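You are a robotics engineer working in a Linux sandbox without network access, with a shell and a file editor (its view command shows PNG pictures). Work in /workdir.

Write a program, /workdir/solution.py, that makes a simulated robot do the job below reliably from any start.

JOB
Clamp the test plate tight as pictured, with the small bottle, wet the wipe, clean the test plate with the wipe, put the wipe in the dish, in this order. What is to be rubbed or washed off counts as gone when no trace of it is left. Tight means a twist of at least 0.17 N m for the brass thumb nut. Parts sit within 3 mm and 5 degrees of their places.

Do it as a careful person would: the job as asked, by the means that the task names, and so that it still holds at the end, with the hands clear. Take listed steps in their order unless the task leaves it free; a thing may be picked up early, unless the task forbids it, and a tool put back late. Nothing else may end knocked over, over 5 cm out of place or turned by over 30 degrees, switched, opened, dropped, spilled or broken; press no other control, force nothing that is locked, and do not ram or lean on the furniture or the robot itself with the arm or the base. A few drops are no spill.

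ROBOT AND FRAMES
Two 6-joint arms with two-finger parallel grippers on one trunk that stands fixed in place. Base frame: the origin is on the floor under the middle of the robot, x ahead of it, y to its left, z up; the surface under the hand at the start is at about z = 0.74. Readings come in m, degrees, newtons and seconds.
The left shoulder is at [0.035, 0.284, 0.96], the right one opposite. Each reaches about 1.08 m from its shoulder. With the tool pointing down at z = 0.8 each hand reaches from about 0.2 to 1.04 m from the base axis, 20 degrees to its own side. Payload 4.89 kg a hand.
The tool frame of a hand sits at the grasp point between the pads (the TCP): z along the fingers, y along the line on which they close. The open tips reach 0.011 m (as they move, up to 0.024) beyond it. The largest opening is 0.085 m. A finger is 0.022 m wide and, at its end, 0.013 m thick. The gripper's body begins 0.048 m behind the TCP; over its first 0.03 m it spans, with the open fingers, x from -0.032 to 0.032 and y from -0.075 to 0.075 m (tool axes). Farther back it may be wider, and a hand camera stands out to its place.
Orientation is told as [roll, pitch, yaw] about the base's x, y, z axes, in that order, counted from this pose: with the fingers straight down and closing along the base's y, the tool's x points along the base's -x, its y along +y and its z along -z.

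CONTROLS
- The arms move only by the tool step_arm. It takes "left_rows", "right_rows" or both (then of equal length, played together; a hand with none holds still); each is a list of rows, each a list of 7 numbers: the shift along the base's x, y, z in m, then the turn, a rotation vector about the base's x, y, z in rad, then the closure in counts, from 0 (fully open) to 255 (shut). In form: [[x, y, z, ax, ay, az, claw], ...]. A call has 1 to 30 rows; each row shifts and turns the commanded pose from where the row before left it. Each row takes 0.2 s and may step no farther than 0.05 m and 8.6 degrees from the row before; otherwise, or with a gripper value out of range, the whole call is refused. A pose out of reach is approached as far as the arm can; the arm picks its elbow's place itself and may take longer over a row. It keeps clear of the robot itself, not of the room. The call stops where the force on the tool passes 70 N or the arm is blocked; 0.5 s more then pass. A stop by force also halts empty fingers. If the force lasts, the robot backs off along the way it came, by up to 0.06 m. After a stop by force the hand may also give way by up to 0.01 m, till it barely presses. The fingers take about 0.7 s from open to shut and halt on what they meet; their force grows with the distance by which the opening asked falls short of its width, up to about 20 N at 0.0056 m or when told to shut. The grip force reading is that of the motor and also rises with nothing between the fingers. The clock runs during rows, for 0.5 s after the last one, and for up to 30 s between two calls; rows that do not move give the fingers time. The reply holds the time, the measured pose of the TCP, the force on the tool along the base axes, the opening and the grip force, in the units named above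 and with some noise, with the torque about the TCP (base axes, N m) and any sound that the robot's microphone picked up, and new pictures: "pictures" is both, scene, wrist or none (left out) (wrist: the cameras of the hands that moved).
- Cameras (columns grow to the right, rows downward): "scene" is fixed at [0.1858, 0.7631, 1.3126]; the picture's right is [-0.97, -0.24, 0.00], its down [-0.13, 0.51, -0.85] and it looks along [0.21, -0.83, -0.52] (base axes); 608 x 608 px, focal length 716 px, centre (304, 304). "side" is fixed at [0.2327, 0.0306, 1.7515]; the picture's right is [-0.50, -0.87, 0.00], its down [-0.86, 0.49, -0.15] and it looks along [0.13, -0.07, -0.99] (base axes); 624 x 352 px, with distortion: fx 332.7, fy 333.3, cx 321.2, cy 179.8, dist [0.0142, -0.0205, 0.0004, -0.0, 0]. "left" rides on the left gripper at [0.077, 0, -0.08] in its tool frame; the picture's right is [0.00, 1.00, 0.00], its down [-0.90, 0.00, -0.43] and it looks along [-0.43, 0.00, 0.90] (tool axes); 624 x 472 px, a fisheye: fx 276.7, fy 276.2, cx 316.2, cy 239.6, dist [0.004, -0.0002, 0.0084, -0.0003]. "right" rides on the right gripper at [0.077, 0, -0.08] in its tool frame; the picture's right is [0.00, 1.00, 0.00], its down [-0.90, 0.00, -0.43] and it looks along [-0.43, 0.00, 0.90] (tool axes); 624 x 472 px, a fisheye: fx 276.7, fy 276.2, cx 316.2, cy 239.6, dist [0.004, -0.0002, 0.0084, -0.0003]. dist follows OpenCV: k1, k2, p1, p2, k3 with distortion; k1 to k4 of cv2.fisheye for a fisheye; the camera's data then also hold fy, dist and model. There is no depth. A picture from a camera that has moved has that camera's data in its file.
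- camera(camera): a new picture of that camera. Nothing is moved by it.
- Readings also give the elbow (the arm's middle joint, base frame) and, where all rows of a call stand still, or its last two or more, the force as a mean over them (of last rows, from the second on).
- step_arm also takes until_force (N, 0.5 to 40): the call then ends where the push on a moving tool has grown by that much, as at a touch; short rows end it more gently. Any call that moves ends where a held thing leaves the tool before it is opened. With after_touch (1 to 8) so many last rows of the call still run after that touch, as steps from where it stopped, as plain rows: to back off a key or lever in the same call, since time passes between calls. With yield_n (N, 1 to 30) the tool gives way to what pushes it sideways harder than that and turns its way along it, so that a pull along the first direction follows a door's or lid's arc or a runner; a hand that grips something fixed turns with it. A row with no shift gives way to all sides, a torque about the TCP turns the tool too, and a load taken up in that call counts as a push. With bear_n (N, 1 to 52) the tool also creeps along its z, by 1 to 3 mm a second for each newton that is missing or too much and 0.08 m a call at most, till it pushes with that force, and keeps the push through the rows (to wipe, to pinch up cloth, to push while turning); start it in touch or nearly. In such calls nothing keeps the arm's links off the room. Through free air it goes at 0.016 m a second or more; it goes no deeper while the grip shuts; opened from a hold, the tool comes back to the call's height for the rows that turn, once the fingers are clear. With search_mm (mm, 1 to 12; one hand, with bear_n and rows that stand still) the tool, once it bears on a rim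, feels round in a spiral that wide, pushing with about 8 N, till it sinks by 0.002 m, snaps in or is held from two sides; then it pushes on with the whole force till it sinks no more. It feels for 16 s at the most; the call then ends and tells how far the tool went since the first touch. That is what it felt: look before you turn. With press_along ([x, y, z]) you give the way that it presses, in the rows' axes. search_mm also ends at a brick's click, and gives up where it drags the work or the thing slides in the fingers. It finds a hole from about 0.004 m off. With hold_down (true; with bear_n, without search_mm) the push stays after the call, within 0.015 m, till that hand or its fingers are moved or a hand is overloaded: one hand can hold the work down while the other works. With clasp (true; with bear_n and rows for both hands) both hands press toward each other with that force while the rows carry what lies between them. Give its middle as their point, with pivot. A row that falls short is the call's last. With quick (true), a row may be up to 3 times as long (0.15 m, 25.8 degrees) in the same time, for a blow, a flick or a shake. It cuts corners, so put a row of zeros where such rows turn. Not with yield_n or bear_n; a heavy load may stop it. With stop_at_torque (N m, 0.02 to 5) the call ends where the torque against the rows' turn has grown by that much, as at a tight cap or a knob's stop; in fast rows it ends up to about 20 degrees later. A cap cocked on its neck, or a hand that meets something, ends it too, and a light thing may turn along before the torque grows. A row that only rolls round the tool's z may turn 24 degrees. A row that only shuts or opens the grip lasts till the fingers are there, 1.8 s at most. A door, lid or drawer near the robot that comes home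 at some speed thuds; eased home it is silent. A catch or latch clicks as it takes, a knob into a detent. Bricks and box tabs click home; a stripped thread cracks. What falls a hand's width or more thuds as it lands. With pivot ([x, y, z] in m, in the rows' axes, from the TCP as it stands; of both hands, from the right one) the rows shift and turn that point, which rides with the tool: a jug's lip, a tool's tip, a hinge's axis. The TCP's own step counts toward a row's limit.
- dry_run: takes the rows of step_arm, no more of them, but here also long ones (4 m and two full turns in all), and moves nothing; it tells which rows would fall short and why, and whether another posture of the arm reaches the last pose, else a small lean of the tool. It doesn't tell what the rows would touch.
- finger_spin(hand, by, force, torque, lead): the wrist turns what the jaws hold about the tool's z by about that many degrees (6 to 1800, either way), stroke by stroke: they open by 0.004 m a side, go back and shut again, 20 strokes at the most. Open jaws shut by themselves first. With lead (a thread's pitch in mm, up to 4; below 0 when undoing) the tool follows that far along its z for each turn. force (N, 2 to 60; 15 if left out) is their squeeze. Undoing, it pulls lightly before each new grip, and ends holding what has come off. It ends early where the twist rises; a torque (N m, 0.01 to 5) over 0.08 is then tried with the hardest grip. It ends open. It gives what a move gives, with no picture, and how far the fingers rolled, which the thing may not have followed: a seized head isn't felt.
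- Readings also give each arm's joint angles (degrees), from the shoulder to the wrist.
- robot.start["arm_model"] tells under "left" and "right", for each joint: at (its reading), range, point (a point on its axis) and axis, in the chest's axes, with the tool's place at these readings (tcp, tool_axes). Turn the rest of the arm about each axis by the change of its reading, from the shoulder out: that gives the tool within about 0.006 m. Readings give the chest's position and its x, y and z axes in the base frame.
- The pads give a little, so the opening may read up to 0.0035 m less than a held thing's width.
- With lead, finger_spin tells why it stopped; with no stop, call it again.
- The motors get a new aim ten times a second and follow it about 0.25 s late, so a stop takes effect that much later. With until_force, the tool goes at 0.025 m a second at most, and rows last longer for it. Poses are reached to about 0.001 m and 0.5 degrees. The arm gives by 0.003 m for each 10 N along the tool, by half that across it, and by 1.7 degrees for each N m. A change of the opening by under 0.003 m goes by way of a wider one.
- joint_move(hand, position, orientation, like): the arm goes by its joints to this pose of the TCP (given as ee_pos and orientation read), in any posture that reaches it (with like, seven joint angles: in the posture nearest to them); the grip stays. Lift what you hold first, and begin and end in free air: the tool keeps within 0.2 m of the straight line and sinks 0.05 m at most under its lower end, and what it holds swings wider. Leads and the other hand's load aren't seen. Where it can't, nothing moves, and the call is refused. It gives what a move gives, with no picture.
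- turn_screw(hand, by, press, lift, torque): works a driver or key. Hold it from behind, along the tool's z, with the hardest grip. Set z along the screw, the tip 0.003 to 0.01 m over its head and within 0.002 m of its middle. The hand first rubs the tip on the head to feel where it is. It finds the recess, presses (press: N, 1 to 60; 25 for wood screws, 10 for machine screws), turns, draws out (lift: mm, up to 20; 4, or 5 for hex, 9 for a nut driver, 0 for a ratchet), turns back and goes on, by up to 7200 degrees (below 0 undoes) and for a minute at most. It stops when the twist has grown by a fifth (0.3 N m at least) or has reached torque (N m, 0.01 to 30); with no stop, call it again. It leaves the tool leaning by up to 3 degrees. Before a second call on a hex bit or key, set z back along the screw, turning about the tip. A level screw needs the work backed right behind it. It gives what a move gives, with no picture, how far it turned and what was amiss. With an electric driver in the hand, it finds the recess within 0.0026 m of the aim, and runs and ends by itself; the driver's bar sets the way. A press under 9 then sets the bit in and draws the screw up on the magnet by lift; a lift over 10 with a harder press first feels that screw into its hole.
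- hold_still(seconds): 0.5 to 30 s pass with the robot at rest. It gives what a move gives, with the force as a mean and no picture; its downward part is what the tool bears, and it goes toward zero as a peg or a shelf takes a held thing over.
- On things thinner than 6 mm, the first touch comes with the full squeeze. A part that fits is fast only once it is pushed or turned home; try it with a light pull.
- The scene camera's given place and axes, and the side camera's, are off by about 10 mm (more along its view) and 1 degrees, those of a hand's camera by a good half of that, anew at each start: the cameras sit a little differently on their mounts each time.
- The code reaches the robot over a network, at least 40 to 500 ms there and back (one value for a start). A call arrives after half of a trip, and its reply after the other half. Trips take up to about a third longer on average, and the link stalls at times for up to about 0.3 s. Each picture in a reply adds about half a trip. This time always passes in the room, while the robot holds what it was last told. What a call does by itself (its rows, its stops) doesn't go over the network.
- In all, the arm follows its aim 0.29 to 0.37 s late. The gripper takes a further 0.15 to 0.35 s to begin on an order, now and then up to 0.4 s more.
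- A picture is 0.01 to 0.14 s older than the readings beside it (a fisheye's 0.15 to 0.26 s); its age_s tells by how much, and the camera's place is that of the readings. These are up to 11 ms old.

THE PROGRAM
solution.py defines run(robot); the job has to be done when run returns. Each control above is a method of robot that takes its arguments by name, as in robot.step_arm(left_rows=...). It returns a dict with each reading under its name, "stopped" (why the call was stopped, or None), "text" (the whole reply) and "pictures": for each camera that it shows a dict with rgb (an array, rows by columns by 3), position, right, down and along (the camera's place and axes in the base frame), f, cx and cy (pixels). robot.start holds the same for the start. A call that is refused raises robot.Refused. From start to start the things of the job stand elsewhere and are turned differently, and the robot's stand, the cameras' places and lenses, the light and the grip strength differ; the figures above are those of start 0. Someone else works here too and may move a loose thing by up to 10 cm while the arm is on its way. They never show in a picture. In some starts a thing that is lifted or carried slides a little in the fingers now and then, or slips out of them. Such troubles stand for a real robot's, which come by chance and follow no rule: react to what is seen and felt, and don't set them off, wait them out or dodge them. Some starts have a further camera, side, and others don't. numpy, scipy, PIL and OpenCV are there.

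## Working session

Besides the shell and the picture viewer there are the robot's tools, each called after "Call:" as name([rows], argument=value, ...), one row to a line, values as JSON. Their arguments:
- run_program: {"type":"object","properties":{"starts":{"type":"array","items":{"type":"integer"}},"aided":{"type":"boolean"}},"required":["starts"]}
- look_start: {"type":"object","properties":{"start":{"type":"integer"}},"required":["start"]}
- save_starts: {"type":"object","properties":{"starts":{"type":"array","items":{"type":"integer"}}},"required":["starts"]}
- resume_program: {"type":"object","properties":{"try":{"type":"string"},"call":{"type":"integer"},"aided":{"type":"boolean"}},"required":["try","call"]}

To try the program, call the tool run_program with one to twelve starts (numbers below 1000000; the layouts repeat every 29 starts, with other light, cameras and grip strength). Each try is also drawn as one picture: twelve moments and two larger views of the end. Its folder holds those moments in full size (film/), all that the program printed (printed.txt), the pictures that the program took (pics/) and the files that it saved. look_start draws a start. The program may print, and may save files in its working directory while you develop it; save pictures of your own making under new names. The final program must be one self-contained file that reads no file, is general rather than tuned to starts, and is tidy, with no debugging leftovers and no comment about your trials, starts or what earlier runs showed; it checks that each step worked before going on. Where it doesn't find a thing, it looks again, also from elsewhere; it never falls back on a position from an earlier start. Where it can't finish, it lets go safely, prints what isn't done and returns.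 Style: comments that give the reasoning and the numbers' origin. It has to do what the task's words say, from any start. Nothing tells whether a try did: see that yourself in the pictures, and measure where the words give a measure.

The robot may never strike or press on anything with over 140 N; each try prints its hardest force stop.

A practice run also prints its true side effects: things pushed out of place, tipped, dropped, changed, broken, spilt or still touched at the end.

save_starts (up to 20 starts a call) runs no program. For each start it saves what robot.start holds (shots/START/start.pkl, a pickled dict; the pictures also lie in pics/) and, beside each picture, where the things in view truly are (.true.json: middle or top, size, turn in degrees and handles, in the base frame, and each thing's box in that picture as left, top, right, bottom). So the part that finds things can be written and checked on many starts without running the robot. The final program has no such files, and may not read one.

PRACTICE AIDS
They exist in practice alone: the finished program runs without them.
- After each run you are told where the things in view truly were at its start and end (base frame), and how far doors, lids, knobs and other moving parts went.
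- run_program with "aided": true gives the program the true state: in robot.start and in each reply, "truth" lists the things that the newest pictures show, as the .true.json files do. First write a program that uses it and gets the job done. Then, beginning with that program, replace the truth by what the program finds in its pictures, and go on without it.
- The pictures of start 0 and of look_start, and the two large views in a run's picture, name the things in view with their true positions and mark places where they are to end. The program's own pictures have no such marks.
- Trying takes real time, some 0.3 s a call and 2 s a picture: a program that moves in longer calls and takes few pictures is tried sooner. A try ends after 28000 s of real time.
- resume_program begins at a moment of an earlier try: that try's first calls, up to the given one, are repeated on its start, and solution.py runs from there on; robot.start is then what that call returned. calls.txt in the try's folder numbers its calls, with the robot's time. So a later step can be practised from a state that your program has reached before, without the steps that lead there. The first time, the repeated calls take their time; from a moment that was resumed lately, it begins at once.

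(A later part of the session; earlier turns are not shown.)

```bash
cd /workdir; cat src/h.py
```

```text
# ---------------------------------------------------------------- the job

PLATE_TOP = BASE_TOP + SHEET
NUT_SEAT = PLATE_TOP + 0.013
# Where the wipe is laid on the plate: midway between the bars, at the end that has no smear.
WIPE_REST = (-0.005, 0.098)


class Job(Pouring):

    def __init__(self, robot):
        super().__init__(robot)
        self.lookouts, self.spots, self.patch, self.rubs = [], None, None, 0

    # ----- the plate and the bars

    def wedge(self):
        """How far the plate reaches under the base, and a frame on that part whose x points the way out."""
        u, v = np.mgrid[-0.1:0.101:0.002, -0.075:0.076:0.002]
        sheet, ways = place(self.plate.frame, np.stack([u, v, 0 * u], -1).reshape(-1, 3)), []
        for yaw, length, width in ((0, 0.1, 0.135), (90, 0.135, 0.1), (180, 0.1, 0.135), (270, 0.135, 0.1)):
            x, y, z = local(self.on_base(0, 0, 0, yaw), sheet).T
            under = (abs(y) < width + 0.001) & (x < length + 0.001) & (z < BASE_TOP / 2)
            if not under.any():
                return 0, None
            ways.append((length + 0.001 - x[under].min(), self.on_base(0, 0, 0, yaw) @ frame(length, y[under].mean())))
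        return min(ways, key=lambda way: way[0])

    def free_plate(self):
        """A plate that is wedged under the base can't be lifted, and its lip slips out of a pull.

        Under fingertips that press on it and draw outward it creeps, about 1 mm in each call.
        """
        plate, deepest = self.plate, np.inf
        while True:
            depth, out = self.wedge()
            print(f"DBG wedge {depth:.4f}")
            if depth <= 0:
                return
            if depth > deepest:
                raise Trouble("the plate doesn't come out from under the base")
            deepest, options = depth - 0.001, []
            around = self.blocks(plate) + plate.blocks()[1:]
            for x, y, yaw in itertools.product(np.arange(0.025, 0.16, 0.01), np.arange(-0.08, 0.09, 0.01), (0, 180)):
                leg = [pose_of(out @ frame(x + more, y, tip_depth(0), yaw)) for more in (0, 0.04)]
                if np.all(abs(local(plate.frame, [pose[:3] for pose in leg])[:, :2]) < (0.087, 0.062)):
                    if self.room_at(leg, gripper_balls(0), around) > 0.004:
                        # In line with the wedged part, lest the plate turn, and far out, where it lies highest.
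                        options += [(20 * abs(y) - 3 * x + hand.arm.strain(leg[0]), hand, [leg], None)
                                    for hand in self.hands]
            legs, _ = self.choose(options)
            if legs is None:
                raise Trouble("no place to draw the plate out by")
            hand, way = self.hand, [*out[:3, 0], 0, 0, 0]
            self.travel(raised(legs[0][0], 0.012), claw=255)
            hand.lower(0.02, force=4, pace=0.002)
            # The first 9 mm take up the arm's give; the rest keeps the fingertips just sliding.
            for pace in [0.0003] + [0.0001] * min(10, int(depth / 0.001) + 2):
                hand.play([np.multiply(way, pace)] * 30, bear_n=50, hold_down=True)
            print("DBG drag", hand.reply[hand.side + "_ft_force"], hand.pose.round(4))
            hand.lift(0.04, pace=0.01)
            self.check(plate, self.look_down(plate.frame, 0.17, [hand]), 0.05)

    def mount(self, thing, grips, seats, anchor, entry, depth, enough, opening=None):
        """Put a part on one of its seats (poses on the base), unless it is there; gives that seat's frame."""
        def endings(grip):
            return [(0, [pose_of(self.on_base(*seat) @ grip)], seat) for seat in seats]

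        self.locate(thing)
        seat = self.on_base(*seats[0])
        if apart(thing.frame, seat) > 0.002 or abs(wrap(yaw_of(thing.frame) - yaw_of(seat), thing.period)) > 2:
            grip, release, _, chosen = self.plan(thing, grips, endings)
            self.pick(thing, grip, release)
            seat = self.on_base(*chosen)
            self.thread(seat, anchor, entry - chosen[2], depth, enough)
            self.let_go(seat, opening)
        return seat

    def confirm(self, thing, seat):
        """See from above that a part lies on its seat."""
        self.check(thing, self.look_down(seat, 0.13), 0.002)
        if abs(wrap(yaw_of(thing.frame) - yaw_of(seat), thing.period)) > 2:
            raise Trouble(f"the {thing.name} lies askew")

    def mount_plate(self):
        """The plate goes on first, holes over the studs and lip to the back; it is carried by the lip."""
        self.locate(self.plate)
        self.free_plate()
        grips = [(15 * abs(x), frame(x, 0.075, 0.0275, yaw), SHEET) for x in (0, -0.02, 0.02) for yaw in (0, 180)]
        seat = self.mount(self.plate, grips, [(0, 0, BASE_TOP, -90)], (0, STUD_X, 0), STUD_TOP, 0.023, 0.012)
        self.confirm(self.plate, seat)

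    def press_home(self, bar, seat, force):
        """Press on a bar's middle, feel that it lies on the plate, and see that it is in its place."""
        turn = wrap(self.hand.pose[3] - yaw_of(seat))
        if self.press(seat @ frame(z=bar.size[2], yaw=180 * (abs(turn) > 90)), force) > 0.0025:
            bar.lose(seat)
            raise Trouble(f"the {bar.name} doesn't go down")
        self.confirm(bar, seat)

    def mount_head_bar(self):
        """A finger lands on the plate's lip when the bar is 9 mm down the studs; it is pushed the rest."""
        grips = [(15 * abs(x), frame(x, 0, 0.0295, yaw), 0.022) for x in (0, -0.015, 0.015) for yaw in (0, 180)]
        seats = [(STUD_X, 0, PLATE_TOP, yaw) for yaw in (90, -90)]
        seat = self.mount(self.head_bar, grips, seats, (0, 0, 0), STUD_TOP, 0.012, 0.005, 0.029)
        self.press_home(self.head_bar, seat, 8)

    def mount_tail_bar(self):
        """Held 20 mm off its middle, so that the camera sees the near end; then pressed till it clicks."""
        grips = [(0, frame(-0.02 * np.cos(np.radians(yaw)), 0, 0.028, yaw), 0.018) for yaw in (0, 180)]
        seats = [(PIN_X, 0, PLATE_TOP, yaw) for yaw in (90, -90)]
        seat = self.mount(self.tail_bar, grips, seats, (0, 0, 0), PIN_TOP, 0.013, 0.006, 0.028)
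        # The catches take at about 6 N.
        for force in (20, 35):
            self.press_home(self.tail_bar, seat, force)
            if any("snap" in hand.sounds for hand in self.hands):
                break
        else:
            print("Not sure: the red bar is down, but no click was heard.")
        for hand in self.hands:
            hand.sounds = ""

    def keep_tail_bar(self):
        """The red bar pops when it comes off its catches; then it is put on anew."""
        if any("pop" in hand.sounds for hand in self.hands):
            self.look_at(self.tail_bar, 0.2)
            self.mount_tail_bar()

    # ----- the nuts

    def spins(self, stud, height):
        """The ways to stand over a stud, each with the half turn that finger_spin sweeps."""
        poses = [pose_of(stud @ frame(z=height, yaw=yaw)) for yaw in range(-180, 180, 15)]
        return [(0, [pose, pose + [0, 0, 0, 8, 0], pose - [0, 0, 0, 190, 0]], None) for pose in poses]

    def start_nut(self, nut, y):
        """Set a nut on a stud's tip and keep hold of it; gives the yaw at which spinning begins."""
        # Held by its upper 9 mm, so that the fingertips later pass over the plate's lip.
        grips = [(0, frame(z=0.03, yaw=yaw), 0.025) for yaw in range(-180, 180, 15)]
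        spins = self.spins(self.on_base(STUD_X, y, NUT_SEAT), 0.036)
        grip, opening, leg, _ = self.plan(nut, grips, lambda grip: spins)
        self.pick(nut, grip, opening)
        seat = frame(*self.on_base(STUD_X, y, NUT_SEAT)[:3, 3], leg[0][3] + yaw_of(self.hand.hold))
        # The thread may catch at the first touch, so a nut that rests on the tip is not lifted again.
        self.thread(seat, (0, 0, 0), STUD_TOP - NUT_SEAT, 0.003, -0.002)
        nut.frame, self.hand.load = seat @ frame(z=STUD_TOP - NUT_SEAT - 0.001), None
        return leg[0][3]

    def see_nut(self, nut, stud, view):
        """Measure how high a nut stands on this stud; its frame becomes None if it isn't there."""
        F, quality = fit(nut.edges, stud @ frame(z=0.0035), [view], [0.0003, 0.0003, 0.005], 0.006)
        print(f"DBG nut q={quality:.2f} {(local(stud, F[:3, 3]) * 1e3).round(2)}")
        nut.frame = F if quality > 0.6 else None

    def over_nut(self, nut, stud, yaw):
        """Come over a nut on its stud, measure how high it stands, and go down round it."""
        hand = self.hand
        self.travel(np.r_[stud[:2, 3], stud[2, 3] + 0.055, yaw, 0], claw=claw_for(0.037), look=True)
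        self.see_nut(nut, stud, self.last_view())
        if nut.frame is None:
            nut.lose(stud)
            raise Trouble("the nut is not on its stud")
        height = nut.frame[2, 3] - stud[2, 3]
        hand.move(at_height(hand.pose, stud[2, 3] + max(height + 0.028, 0.033)), pace=0.008)
        return height

    def fasten(self, y):
        """Set a nut on a stud and turn it till it is tight."""
        stud = self.on_base(STUD_X, y, NUT_SEAT)
        # One that has slipped out of the fingers may have stayed on the stud.
        for nut in self.nuts:
            if nut.hint is not None and apart(nut.hint, stud) < 0.02:
                self.see_nut(nut, stud, self.look_down(stud, 0.08))
        self.locate(*self.nuts)
        nut = min((nut for nut in self.nuts if apart(nut.frame, self.on_base(STUD_X, -y)) > 0.003),
                  key=lambda nut: apart(nut.frame, stud) * (1 + 4 * self.whim * self.dice.random()))
        if apart(nut.frame, self.on_base(STUD_X, y)) > 0.003:
            yaw = self.start_nut(nut, y)
        else:
            legs, _ = self.choose([(0, hand, [leg], None) for hand in self.hands
                                   for _, leg, _ in self.spins(self.on_base(STUD_X, y, NUT_SEAT), 0.036)
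                                   if self.room_at(leg, gripper_balls(0.037), self.tall_blocks()[1:]) > 0.003])
            if legs is None:
                raise Trouble("no way to turn the nut")
            yaw = legs[0][0][3]
            self.over_nut(nut, self.on_base(STUD_X, y, NUT_SEAT), yaw)
        hand, stud = self.hand, self.on_base(STUD_X, y, NUT_SEAT)
        for turn in (720, 1080, 1080, 720, 720):
            # An M6 thread has a pitch of 1 mm; 0.25 N m leaves a margin over the 0.17 asked for.
            before = nut.frame[2, 3] - stud[2, 3]
            hand.note(self.robot.finger_spin(hand=hand.side, by=turn, lead=1.0, torque=0.25))
            hand.forget_aim()
            hand.claw, hand.release, tight = claw_for(0.037), None, "torque asked" in (hand.reply["stopped"] or "")
            print("DBG spin", hand.reply["stopped"], hand.reply.get("fingers rolled"), hand.reply.get("strokes"), hand.pose.round(4), hand.grip)
            height = self.over_nut(nut, stud, yaw)
            if tight and height < 0.002:
                hand.lift(0.04)
                return
            if height > 0.002 and height > before - 0.0005:
                break
        raise Trouble("the nut doesn't run down")

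    # ----- the wipe

    def post_lookouts(self):
        """Keep top views of the work place from two poses, with bare table where the flat wipe lies."""
        x, y = np.mgrid[-0.11:0.32:0.002, -0.29:0.25:0.002]
        self.spots, self.lookouts = place(self.base.frame, np.stack([x, y, 0 * x + 0.018], -1)), []
        places = [self.wipe.frame[:2, 3], self.on_base(*WIPE_REST)[:2, 3], self.dish.frame[:2, 3]]
        for middle, height in ((np.mean(places, 0), 0.33), (np.mean(places[1:], 0), 0.27)):
            ground, _ = self.look_down(frame(*middle, TABLE), height, [self.hand]).colours(self.spots)
            ground[np.all(abs(local(self.wipe.frame, self.spots)[..., :2]) < 0.052, -1)] = 1
            self.lookouts.append((self.hand, self.hand.pose, ground))

    def see_wipe(self):
        """Once pinched, the wipe has no edges to fit; it is then found as a change in a lookout's view."""
        wipe = self.wipe
        if wipe in self.things:
            return self.locate(wipe)
        near = (wipe.hint if wipe.frame is None else wipe.frame)[:3, 3]
        for hand, pose, ground in self.lookouts:
            self.use(hand)
            self.travel(pose, claw=0, look=True)
            view = self.last_view()
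            rgb, seen = view.colours(self.spots)
            patches = cloth_patches(rgb, ground, seen)
            DBG_save(rgb, ground, seen, patches)
            if patches:
                patch = min(patches, key=lambda p: np.linalg.norm(self.spots[p].mean(0) - near) - 1e-4 * p.sum())
                elsewhere = ~ndimage.binary_dilation(patch, iterations=12)
                ground[elsewhere], self.patch = rgb[elsewhere], self.spots[patch]
                if np.any(abs(local(self.base.frame, self.patch.mean(0))[:2]) > self.base.size[:2] / 2):
                    # Off the base it lies 14 mm under the spots, farther along the camera's rays.
                    rays = self.patch - view.camera[:3, 3]
                    self.patch = self.patch - 0.014 * rays / rays[:, 2:]
                wipe.frame = frame(*self.patch.mean(0)[:2], TABLE, yaw_of(self.base.frame))
                print("DBG wipe", local(self.base.frame, wipe.frame[:3, 3]).round(4), [int(p.sum() * 0.04) for p in patches])
                return
        raise Trouble("the wipe is not to be seen")

    def wipe_grips(self):
        """Grips on the pinched wipe: across its waist, and as low as what lies under it allows."""
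        grips, (slab, *upright) = [], self.blocks(self.plate) + self.plate.blocks()[1:]
        for yaw, x, spare in itertools.product(range(10, 360, 20), (0, -0.018, 0.018), (0.008, 0)):
            u, v, _ = local(self.wipe.frame @ frame(yaw=yaw), self.patch).T
            if (abs(u - x) < 0.014).sum() > 50:
                low, high = np.percentile(v[abs(u - x) < 0.014], (1, 99))
                width, grip = np.clip(high - low + spare, 0.03, 0.073), frame(yaw=yaw) @ frame(x, (low + high) / 2)
                closing = np.concatenate([carried(self.wipe.frame @ grip @ frame(z=tip_depth(o)), gripper_balls(o))
                                          for o in np.linspace(0, width + 0.012, 5)])
                levels = (z for z in (0, PLATE_TOP) if gap(closing + [0, 0, z, 0], [slab]) > -0.002
                          and gap(closing + [0, 0, z, 0], upright) > 0.003)
                # A fingertip that lands on the cloth slides over it, so the wipe has to fit in.
                cost = 20 * (high - low + abs(x)) + 3 * (high - low > 0.072) - 50 * spare
                grips += [(cost + 100 * z, grip @ frame(z=z + tip_depth(width + 0.012)), width)
                          for z in itertools.islice(levels, 1)]
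        return grips

    def take_wipe(self, goal, aligned=False):
        """Gather the wipe from its edges and lift it, with a grip that also fits at the goal frame.

        It doesn't fold up, so only the last 4 mm of the pads hold it.  That bears a straight
        move, but it works loose as the hand turns; so the hand keeps its yaw all the way.  If
        aligned, that had best be the goal's.
        """
        wipe, flat, blocks = self.wipe, self.wipe in self.things, self.blocks(self.wipe, self.bottle)

        def endings(grip):
            pick = pose_of(wipe.frame @ grip)
            put = np.r_[goal[:3, 3] + [0, 0, 0.024], pick[3:]]
            cost = 2 * cramped(self.room_at([raised(put, 0.012)], gripper_balls(0.045), blocks))
            cost += aligned * abs(wrap(pick[3] - yaw_of(goal), 180)) / 45
            return [(cost, [at_height(pick, HIGH), at_height(put, HIGH), put], None)]

        grips = [(0, frame(z=tip_depth(0.085) + 0.001, yaw=yaw), 0.079) for yaw in range(0, 360, 90)]
        grip, opening, _, _ = self.plan(wipe, grips if flat else self.wipe_grips(), endings)
        hand = self.hand
        if flat:
            self.post_lookouts()
            self.approach(wipe, grip, opening)
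            self.things.remove(wipe)
        self.travel(raised(pose_of(wipe.frame @ grip), 0.016), claw=claw_for(opening))
        hand.lower(0.025, force=2)
        print("DBG tips", round((hand.frame[2, 3] - tip_depth(hand.opening) - TABLE) * 1e3, 1), round((hand.frame[2, 3] - (wipe.frame @ grip)[2, 3]) * 1e3, 1))
        if hand.frame[2, 3] > (wipe.frame @ grip)[2, 3] + 0.007:
            raise Trouble("the fingers met something beside the wipe")
        hand.gather(0.022 if flat else 0.019)
        print("DBG gathered", hand.opening, hand.grip)
        wipe.frame = frame(*place(hand.frame, [0, 0, -tip_depth(0)]), yaw_of(hand.frame))
        hand.take(wipe)
        hand.lift(0.02, pace=0.008)
        print("DBG pinch", hand.opening, hand.grip)
        # The gathered cloth pushes back with 2 to 6 N; empty fingers read under 0.6.
        if hand.grip < 0.8:
            hand.open()
            raise Trouble("the fingers have missed the wipe")

    def drop_wipe(self, goal, onto=None):
        """Lower the fingertips to the ground at the goal frame and let the wipe go; onto is checked first."""
        hand = self.hand
        self.travel(np.r_[goal[:3, 3] + [0, 0, 0.055], hand.pose[3:]], pace=0.02, look=bool(onto))
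        if onto:
            self.check(onto, self.last_view())
        hand.lower(0.04, force=2)
        hand.lift(0.0015)
        self.wipe.frame = goal
        hand.open(0.05)
        # An arched wipe stays sprung between the fingers till they are wider than it is, and
        # for that there is room only above the bars and the dish's rim.
        hand.lift(0.017, pace=0.008)
        hand.open(0.085)
        hand.lift(0.03, pace=0.01)

    def between_bars(self):
        x, y, _ = local(self.base.frame, self.wipe.frame[:3, 3])
        return self.wipe not in self.things and abs(x - WIPE_REST[0]) < 0.024 and abs(y) < 0.12

    def smear(self):
        """How much darker than the plate round it the darkest part of the smear is, as a logarithm.

        In the blue channel the print all but vanishes.  The light is fitted to a rim round the smear.
        """
        view = self.look_down(self.on_base(0, -0.01, PLATE_TOP), 0.14)
        u, v = np.mgrid[-0.038:0.066:0.001, -0.034:0.035:0.001]
        spots = place(self.on_base(0, 0, PLATE_TOP, -90), np.stack([u, v, 0 * u], -1))
        rgb, seen = view.colours(spots)
        # The wipe and its shadow are left out.
        seen &= spatial.KDTree(self.patch[:, :2]).query(spots[..., :2])[0] > 0.015
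        shade = np.log(ndimage.gaussian_filter(rgb[..., 2], 2) + 0.01)
        terms, rim = np.stack([u ** 0, u, v, u * u, u * v, v * v], -1), (abs(u - 0.01) > 0.043) | (abs(v) > 0.029)
        if seen[~rim].mean() < 0.8:
            return np.inf
        dark = np.zeros_like(shade)
        for _ in range(3):
            plain = rim & seen & (dark < 0.08)
            dark = terms @ np.linalg.lstsq(terms[plain], shade[plain], rcond=None)[0] - shade
        print("DBG smear", np.percentile(dark[seen & ~rim], [50, 90, 99]).round(3), seen.mean())
        return np.percentile(dark[seen & ~rim], 99)

    def slide_wipe(self, ground, start, strokes, force):
        """Press the shut fingertips on the wipe and take it along.

        The start and the strokes, each a list of spots, are given as x and y in the ground frame.
        """
        spots = [start, *itertools.chain(*strokes)]
        ways = [[pose_of(ground @ frame(*spot, tip_depth(0), yaw)) for spot in spots] for yaw in (90, -90)]
        legs, _ = self.choose([(hand.arm.strain(leg[0]), hand, [leg], None) for leg in ways for hand in self.hands
                               if self.room_at(leg, gripper_balls(0), self.tall_blocks()[1:]) > 0.003])
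        if legs is None:
            raise Trouble("no way to slide the wipe")
        hand = self.hand
        self.travel(raised(legs[0][0], 0.03), claw=255)
        hand.lower(0.035, force=2, pace=0.002)
        for stroke in strokes:
            way = [np.r_[place(ground, [*spot, 0])[:2], hand.pose[2:]] for spot in stroke]
            hand.play([np.zeros(6)] * 2 + hand.steps(way, 0.014, 5), bear_n=force)
        hand.lift(0.04, pace=0.01)
        self.wipe.frame = ground @ frame(*spots[-1])

    def nudge_wipe(self, hollow):
        """Slide a wipe that leans on a bar or a wall to the middle of the hollow, if enough of it lies there."""
        offset, room = local(hollow, self.wipe.frame[:3, 3])[:2], np.array([0.028, 0.024])
        start = np.clip(offset, -room, room)
        if self.wipe in self.things or np.hypot(*(offset - start)) > 0.025:
            return False
        self.slide_wipe(hollow, start, [[np.clip(start - offset, -room, room)]], 3)
        return True

    def rub(self):
        """Push the wipe to and fro over the plate; held between the fingers, it wouldn't touch it."""
        # The smear is 0.045 m wide and the fingertips cover 0.026 m, hence three lanes.
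        lanes = [[(x, 0.06), (x, -0.066), (x, 0.06)] for x in (0.011, -0.002, -0.015)]
        start = local(self.base.frame, self.wipe.frame[:3, 3])[:2]
        self.slide_wipe(self.on_base(0, 0, PLATE_TOP), start, [*lanes[:2], lanes[2] + [WIPE_REST]], 8)

    def lay_wipe(self):
        """Lay the wipe on the plate with its waist along the bars, which leaves room to take it again."""
        goal = self.on_base(*WIPE_REST, PLATE_TOP)
        y = np.clip(local(self.base.frame, self.wipe.frame[:3, 3])[1], -0.09, WIPE_REST[1])
        if not self.nudge_wipe(self.on_base(WIPE_REST[0], y, PLATE_TOP)):
            self.take_wipe(goal, aligned=True)
            self.drop_wipe(goal)
        self.see_wipe()
        if not self.between_bars():
            raise Trouble("the wipe is not on the plate")

    def clean_plate(self):
        """Rub till no smear is seen, and once more for what is too faint to see."""
        self.see_wipe()
        clean = 0
        while clean < 2:
            if self.rubs == 6:
                print("Not sure: a trace of the smear may be left.")
                return
            if not self.between_bars():
                self.lay_wipe()
            self.rub()
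            self.rubs += 1
            self.see_wipe()
            # The smear reads about 0.35, the clean plate 0.03 to 0.07.
            clean = clean + 1 if self.smear() < 0.1 else 0

    def in_dish(self):
        self.look_at(self.dish, 0.2)
        self.see_wipe()
        return np.all(abs(local(self.dish.frame, self.wipe.frame[:3, 3])[:2]) < (0.022, 0.018))

    def stow_wipe(self):
        """Lay the wipe in the middle of the dish."""
        if not self.in_dish():
            if not self.nudge_wipe(self.dish.frame):
                self.take_wipe(self.dish.frame)
                self.drop_wipe(self.dish.frame, onto=self.dish)
            if not self.in_dish():
                raise Trouble("the wipe is not in the dish")

    # ----- seeing it through

    def persist(self, step, attempts=10):
        """Do a step; after a trouble clear up, look anew and try another way.  Tells whether it got done."""
        for attempt in range(attempts):
            self.whim = min(0.25 * attempt, 1.25)
            try:
                if attempt:
                    self.recover()
                step()
                return True
            except (Trouble, self.robot.Refused) as trouble:
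                print("Trouble:", trouble)
        return False


def run(robot):
    job = Job(robot)
    steps = {"find the things": job.get_acquainted,
             "put the plate on the studs": job.mount_plate,
             "put the silver bar on": job.mount_head_bar,
             "tighten the left nut": lambda: job.fasten(STUD_Y),
             "tighten the right nut": lambda: job.fasten(-STUD_Y),
             "click the red bar on": job.mount_tail_bar,
             "wet the wipe": job.wet_wipe,
             "clean the plate": job.clean_plate,
             "put the wipe in the dish": job.stow_wipe,
             "see that the red bar still holds": job.keep_tail_bar}
    left = list(itertools.dropwhile(lambda name: job.persist(steps[name]), steps))
    job.persist(job.recover)
    if not job.persist(job.return_bottle):
        left.append("put the bottle back")
    job.persist(job.park)
    print("Not done: " + "; ".join(left) if left else "Done.")
```

```bash
cd /workdir; cat src/c.py; cat dev/wrap.py
```

```text
# ---------------------------------------------------------------- the things of the job

class Thing:
    """A thing with its frame at the middle of its underside and x along its length.

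    size is its box, tone tells from table-balanced colours how much a spot looks like it,
    edges are fitted to pictures, and blocks (middle, half sizes, rounding) stand for it when
    the hand has to keep clear.  period is the turn after which it looks the same (0: round).
    level is the height of what shows its tone, and from_above are other edges for steep views.
    """

    def __init__(self, name, size, tone, edges, period, blocks=None, level=None, from_above=None):
        self.name, self.size, self.tone, self.edges, self.period = name, np.array(size), tone, edges, period
        self.outlines = [edges] if from_above is None else [edges, from_above]
        self.shape = blocks or [((0, 0, size[2] / 2), self.size / 2, 0.0)]
        self.level = size[2] * 0.7 if level is None else level
        self.balls = np.array([(*np.add(middle, p), radius) for middle, half, radius in self.shape for p in
                               itertools.product(*(np.linspace(-h, h, int(np.ceil(h / 0.01)) + 1) for h in half))])
        self.frame, self.hint = None, None

    def lose(self, near):
        """The thing's place is no longer known; it is likely to be near this frame."""
        self.frame, self.hint = None, frame(*near[:2, 3], TABLE)

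    def blocks(self, F=None):
        F = self.frame if F is None else F
        return [] if F is None else [(F @ frame(*middle), half, radius) for middle, half, radius in self.shape]

    def template(self, u, v):
        """The tone expected at these spots: 1 on the thing, 0 in a rim round it, else nan."""
        if self.period:
            outside = np.maximum(abs(u) - self.size[0] / 2, abs(v) - self.size[1] / 2)
        else:
            outside = np.hypot(u, v) - self.size[0] / 2
        return np.where(outside < 0.012, 1 - ramp(outside, -0.001, 0.003), np.nan)

    def settle(self, F, views, blockers, reach=0.007):
        """Fit the thing where it rests, level and at the height of F; gives its frame and the fit's quality."""
        spread = [0.01, 0.01, 0, 0, 0, 0.1 * bool(self.period)]
        return max((fit(edges, F, views, spread, reach, blockers) for edges in self.outlines), key=lambda found: found[1])


class Bottle(Thing):
    """It is found by its blue cap; x points the way that the open lid hangs."""

    def settle(self, F, views, blockers, reach=0.007):
        F, quality = super().settle(F, views, blockers, reach)
        # The lid is a blue disc of the same size, but only the cap has the white shoulder all round it.
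        shoulder = top_view(grey_tone, views, place(F, circle(0, 0, 0.02, 0.123, ANY)[None, :, :3]), [])
        return self.turn_to_lid(F, views), quality * np.nan_to_num(shoulder, nan=0.8).mean() ** 2

    @staticmethod
    def turn_to_lid(F, views):
        """Turn the frame so that x points where the lid, a disc leaning 50 degrees, is seen."""
        disc = place(frame(0.031, 0, 0.162, pitch=-50), circle(0, 0, 0.012, 0, ANY, 16)[:, :3])
        turns = np.arange(0, 360, 4)
        tone = top_view(navy_tone, views, np.array([place(F @ frame(yaw=turn), disc) for turn in turns]), [])
        score = ndimage.gaussian_filter1d(np.nan_to_num(tone, nan=0.3).mean(1), 3, mode="wrap")
        return F @ frame(yaw=turns[score.argmax()])


class Plate(Thing):
    """The plate looks pale, with two blue pictures and a step wedge that tell its turn."""

    def template(self, u, v):
        tone = 0.35 * super().template(u, v)
        tone[(abs(abs(u) - 0.045) < 0.041) & (abs(v - 0.001) < 0.0335)] = 1
        tone[(abs(u + 0.02) < 0.024) & (abs(v + 0.0415) < 0.005)] = 1
        tone[np.hypot(u - 0.046, v - 0.003) < 0.031] = 0.55
        tone[(v > -0.018) & (abs(u + 0.046) < 0.5 * (0.022 - v))] = 0.4
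        return tone


def chroma(rgb, weights):
    """A colour difference with the brightness divided out, so that shadows don't count."""
    return rgb @ np.array(weights, np.float32) / (rgb.mean(-1) + 0.02)


# The limits lie between the table (0) and the things: bare metal and white cloth read about
# 0.25 on BLUE, the print and the cap 0.5 to 1, the red bar 1.2 on RED, brass 1 on YELLOW.
def grey_tone(rgb):
    return ramp(chroma(rgb, BLUE), 0.04, 0.16)


def print_tone(rgb):
    return ramp(chroma(rgb, BLUE), 0.0, 0.75)


def red_tone(rgb):
    return ramp(chroma(rgb, RED), 0.35, 0.8)


def brass_tone(rgb):
    return ramp(chroma(rgb, YELLOW), 0.12, 0.45) * (1 - red_tone(rgb))


def navy_tone(rgb):
    return ramp(chroma(rgb, BLUE), 0.36, 0.54) * (1 - ramp(rgb[..., 1], 0.75, 0.9))


def dark_tone(rgb):
    return 1 - ramp(rgb.mean(-1), 0.6, 0.85)


BASE_TOP, SHEET = 0.016, 0.0006
STUD_X, STUD_Y, STUD_TOP = 0.054, 0.060, 0.037
PIN_X, PIN_TOP = -0.063, 0.0275
CAP = (-1, 0, 0.7)  # blue, and darker than the white shoulder
HOLE = (0.5, 0, -1)  # a hole is darker or, with the table behind it, less blue than the metal


def make_base():
    studs = [((STUD_X, y, STUD_TOP / 2), (0, 0, STUD_TOP / 2 - 0.003), 0.003) for y in (-STUD_Y, STUD_Y)]
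    pins = [((PIN_X, y, PIN_TOP / 2), (0, 0, PIN_TOP / 2 - 0.003), 0.003) for y in (-0.11, 0.11)]
    # The foot lies in its own shadow, so only the rounded top edges are used.
    edges = rectangle(-0.1003, 0.1003, -0.1353, 0.1353, BASE_TOP, DARK, wall=np.nan, fillet=0.0025)
    return Thing("base", (0.2, 0.27, BASE_TOP), dark_tone, edges, 180,
                 [((0, 0, BASE_TOP / 2), (0.1, 0.135, BASE_TOP / 2), 0)] + studs + pins, BASE_TOP)


def make_plate():
    # The lip stands along the +y edge, next to the holes.
    edges = np.concatenate([rectangle(x0, x1, -0.0327, 0.0343, SHEET, BLUE, 0.003)
                            for x0, x1 in ((-0.086, -0.004), (0.004, 0.086))])
    edges = edges[(abs(edges[:, 0] - 0.046) > 0.021) | (edges[:, 4] < 0.5)]  # the flower reaches the rim
    wedge = rectangle(-0.06, 0.0035, -0.0466, -0.0367, SHEET, BLUE, 0.003)
    rim = rectangle(-0.1, 0.1, -0.075, 0.075, SHEET, BLUE, 0.008)
    edges = np.concatenate([edges, wedge[wedge[:, 4] < -0.5], rim[rim[:, 4] < 0.5]]
                           + [circle(x, STUD_X, 0.0036, SHEET, HOLE, 16) for x in (-STUD_Y, STUD_Y)])
    return Plate("plate", (0.2, 0.15, 0.018), print_tone, edges, 360,
                 [((0, 0, 0), (0.1, 0.075, SHEET / 2), 0), ((0, 0.075, 0.009), (0.1, SHEET / 2, 0.009), 0)], SHEET)


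def make_head_bar():
    # Its side walls mirror the table, so the top edges count from every side.
    edges = np.concatenate([rectangle(-0.095, 0.095, -0.011, 0.011, 0.013, ANY)]
                           + [circle(x, 0, 0.0034, 0.013, DARK, 20) for x in (-STUD_Y, STUD_Y)])
    return Thing("silver bar", (0.19, 0.022, 0.013), grey_tone, edges, 180)


def make_tail_bar():
    return Thing("red bar", (0.24, 0.018, 0.015), red_tone,
                 rectangle(-0.1198, 0.1198, -0.0088, 0.0088, 0.015, RED, wall=0.015), 180)


def make_nut():
    # A knurled disc on a narrower collar.
    edges = np.r_[circle(0, 0, 0.0122, 0.0142, YELLOW, 40, wall=0.0102), circle(0, 0, 0.0038, 0.0142, DARK, 16)]
    return Thing("nut", (0.025, 0.025, 0.015), brass_tone, edges, 0, [((0, 0, 0.0075), (0, 0, 0), 0.0125)])


def make_bottle():
    blocks = [((0, 0, 0.06), (0, 0, 0.05), 0.025), ((0, 0, 0.137), (0, 0, 0), 0.02),
              ((0.031, 0, 0.162), (0, 0, 0), 0.019)]
    # From aside the foot of the cap's wall stands out; from above, its top.
    foot, top = (circle(0, 0, 0.016, 0.147, CAP, 40, wall=wall) for wall in (0.017, 0))
    return Bottle("bottle", (0.034, 0.034, 0.175), navy_tone, foot, 0, blocks, 0.141, top)


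def make_wipe():
    return Thing("wipe", (0.076, 0.076, 0.005), grey_tone,
                 rectangle(-0.038, 0.038, -0.038, 0.038, 0.005, BLUE, wall=0.003), 90)


def make_dish():
    walls = [((x * 0.061, y * 0.051, 0.011), (0.004 if x else 0.065, 0.004 if y else 0.055, 0.011), 0)
             for x, y in ((1, 0), (-1, 0), (0, 1), (0, -1))]
    # The rim overhangs, so that in steep views its near side is an outline too.
    far_rim, rim = (rectangle(-0.065, 0.065, -0.055, 0.055, 0.022, BLUE, wall=wall) for wall in (np.nan, 0))
    return Thing("dish", (0.13, 0.11, 0.022), grey_tone, far_rim, 180, walls, from_above=rim)


# ---------------------------------------------------------------- searching

def top_view(tone, views, points, blockers):
    """The mean tone over the views at a grid of world points; nan where none sees them."""
    total, weights = 0.0, 0.0
    for view in views:
        rgb, seen = view.colours(points)
        seen &= ~hidden(points.reshape(-1, 3), view.camera[:3, 3], blockers).reshape(seen.shape)
        # Flat views smear whatever has height, so steep ones count most; under 20 degrees not at all.
        ray = view.camera[:3, 3] - points
        steep = ray[..., 2] / np.linalg.norm(ray, axis=-1)
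        weight = np.where(seen & (steep > 0.34), steep ** 8, 0)
        total, weights = total + weight * tone(rgb), weights + weight
    return np.where(weights > 0, total / (weights + 1e-12), np.nan)


def likely_places(thing, views, area, blockers, cell, doubtful=None):
    """Slide and turn the thing's template over a top view; gives the three best (score, frame).

    area is a frame on the surface and the x and y limits of the search in it.  Where
    doubtful(x, y) is true, bare table doesn't count against the thing.
    """
    F, (x0, x1), (y0, y1) = area
    x, y = np.meshgrid(np.arange(x0, x1, cell), np.arange(y0, y1, cell), indexing="ij")
    tone = top_view(thing.tone, views, place(F, np.stack([x, y, 0 * x + thing.level], -1)), blockers)
    if doubtful:
        tone[doubtful(x, y) & (tone < 0.15)] = np.nan
    seen = np.isfinite(tone).astype(np.float32)
    tone = np.nan_to_num(tone).astype(np.float32)
    half = int(np.hypot(*thing.size[:2]) / 2 / cell) + 6
    a, b = np.mgrid[-half:half + 1, -half:half + 1] * cell

    def correlate(image, kernel):
        return cv2.filter2D(image, -1, kernel.astype(np.float32), borderType=cv2.BORDER_CONSTANT)

    turns = np.arange(0, thing.period or 1, 4)
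    scores = []
    for turn in np.radians(turns):
        t = thing.template(a * np.cos(turn) + b * np.sin(turn), b * np.cos(turn) - a * np.sin(turn))
        w = np.isfinite(t) / np.isfinite(t).sum()
        variance, t = np.nanvar(t), np.nan_to_num(t)
        error = correlate(tone ** 2, w) - 2 * correlate(tone, w * t) + correlate(seen, w * t * t)
        # 1 is a perfect match and 0 no better than a plain surface; what is hidden proves nothing.
        match = 1 - error / np.maximum(correlate(seen, w), 0.05) / variance
        scores.append(match * np.sqrt(abs(correlate(seen, t / t.sum()))))
    scores, out = np.array(scores), []
    for _ in range(3):
        k, i, j = np.unravel_index(scores.argmax(), scores.shape)
        out.append((scores[k, i, j], F @ frame(x[i, j], y[i, j], 0, turns[k])))
        alike = abs(wrap(turns - turns[k], thing.period or 360)) < 30
        scores[alike, max(i - 6, 0):i + 7, max(j - 6, 0):j + 7] = -1
    return out


def cloth_patches(rgb, ground, seen):
    """Masks of the patches of cloth colour in a top view (2 mm cells) where it differs from an earlier one.

    The colour alone won't do: metal has much the same.  The wipe covers 30 to 58 square cm.
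    """
    rgb, ground = (ndimage.gaussian_filter(image, (1, 1, 0)) for image in (rgb, ground))
    mask = seen & (abs(rgb - ground).max(-1) > 0.04) & (abs(chroma(rgb, BLUE) - 0.19) < 0.1) & (rgb.mean(-1) > 0.55)
    mask = ndimage.binary_closing(ndimage.binary_opening(mask, iterations=2), iterations=4)
    labels, count = ndimage.label(ndimage.binary_fill_holes(mask))
    return [labels == k + 1 for k in range(count) if 8 < (labels == k + 1).sum() * 0.04 < 80]


def search(thing, views, area, blockers, cell=0.003, doubtful=None):
    """How well the thing's look and edges match the views at best (0: nowhere), and its frame there."""
    best = 0.0, None
    for score, F in likely_places(thing, views, area, blockers, cell, doubtful):
        if score > 0.35:
            F, quality = thing.settle(F, views, blockers, 2.5 * cell)
            if quality > 0.3 and score * quality > best[0]:
                best = score * quality, F
    return best


# ======== practice wrapper (not part of the final program)
_run = run
def run(robot):
    import pickle, builtins, time, traceback, sys
    np.set_printoptions(suppress=True)
    class Spy:
        Refused = robot.Refused
        def __init__(s): s.start = robot.start; s.n = 0; s.t = 0; s.pics = 0; s.truth = []
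        def __getattr__(s, name):
            def call(**k):
                s.n += 1; o = getattr(robot, name)(**k); s.t = o.get('time', s.t)
                if o.get('pictures'): s.pics += len(o['pictures']); s.truth = o.get('truth', [])
                if o.get('heard'): print('DBG heard', o['heard'])
                if o.get('stopped') and 'as much as' not in o['stopped'] and name == 'step_arm': print('DBG stopped', o['stopped'])
                return o
            return call
    spy = Spy(); globals()['SPY'] = spy; out = builtins.print; log = open('dbg.txt', 'w')
    def show(*a):
        out(f'[{spy.n} p{spy.pics} {spy.t:.0f}s]', *a, file=log, flush=True)
        if not str(a[0]).startswith('DBG'): out(f'[{spy.n} {spy.t:.0f}s]', *a)
    globals()['print'] = show
    fits = []; real_fit = fit
    def spy_fit(edges, F, views, spread, reach=0.006, blockers=()):
        r = real_fit(edges, F, views, spread, reach, blockers)
        if len(views) == 1:
            v = views[0]; d = {k: x for k, x in v.__dict__.items() if k not in ('hand', 'rgb')}
            fits.append(dict(by=sys._getframe(1).f_code.co_name, call=spy.n, pic=spy.pics, edges=edges, F=F, view=d, mount=v.hand.mount, bias=v.hand.bias, side=v.hand.side,
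                             spread=spread, reach=reach, blockers=blockers, out=r, truth=spy.truth))
        return r
    globals()['fit'] = spy_fit
    def DBG_save(rgb, ground, seen, patches):
        m = np.zeros(rgb.shape[:2], np.uint8)
        for p in patches: m[p] = 1
        im = np.clip(rgb * 150, 0, 255).astype(np.uint8); im[(m - cv2.erode(m, np.ones((3, 3), np.uint8))) > 0] = (255, 0, 255)
        cv2.imwrite(f'patch_{spy.n}.png', np.hstack([im, np.clip(abs(rgb - ground) * 1000, 0, 255).astype(np.uint8) * seen[..., None]])[..., ::-1])
    globals()['DBG_save'] = DBG_save
    t0 = time.process_time()
    try: _run(spy)
    except Exception: out(traceback.format_exc())
    pickle.dump(fits, open('fits.pkl', 'wb'))
    print('DBG cpu', round(time.process_time() - t0))
```

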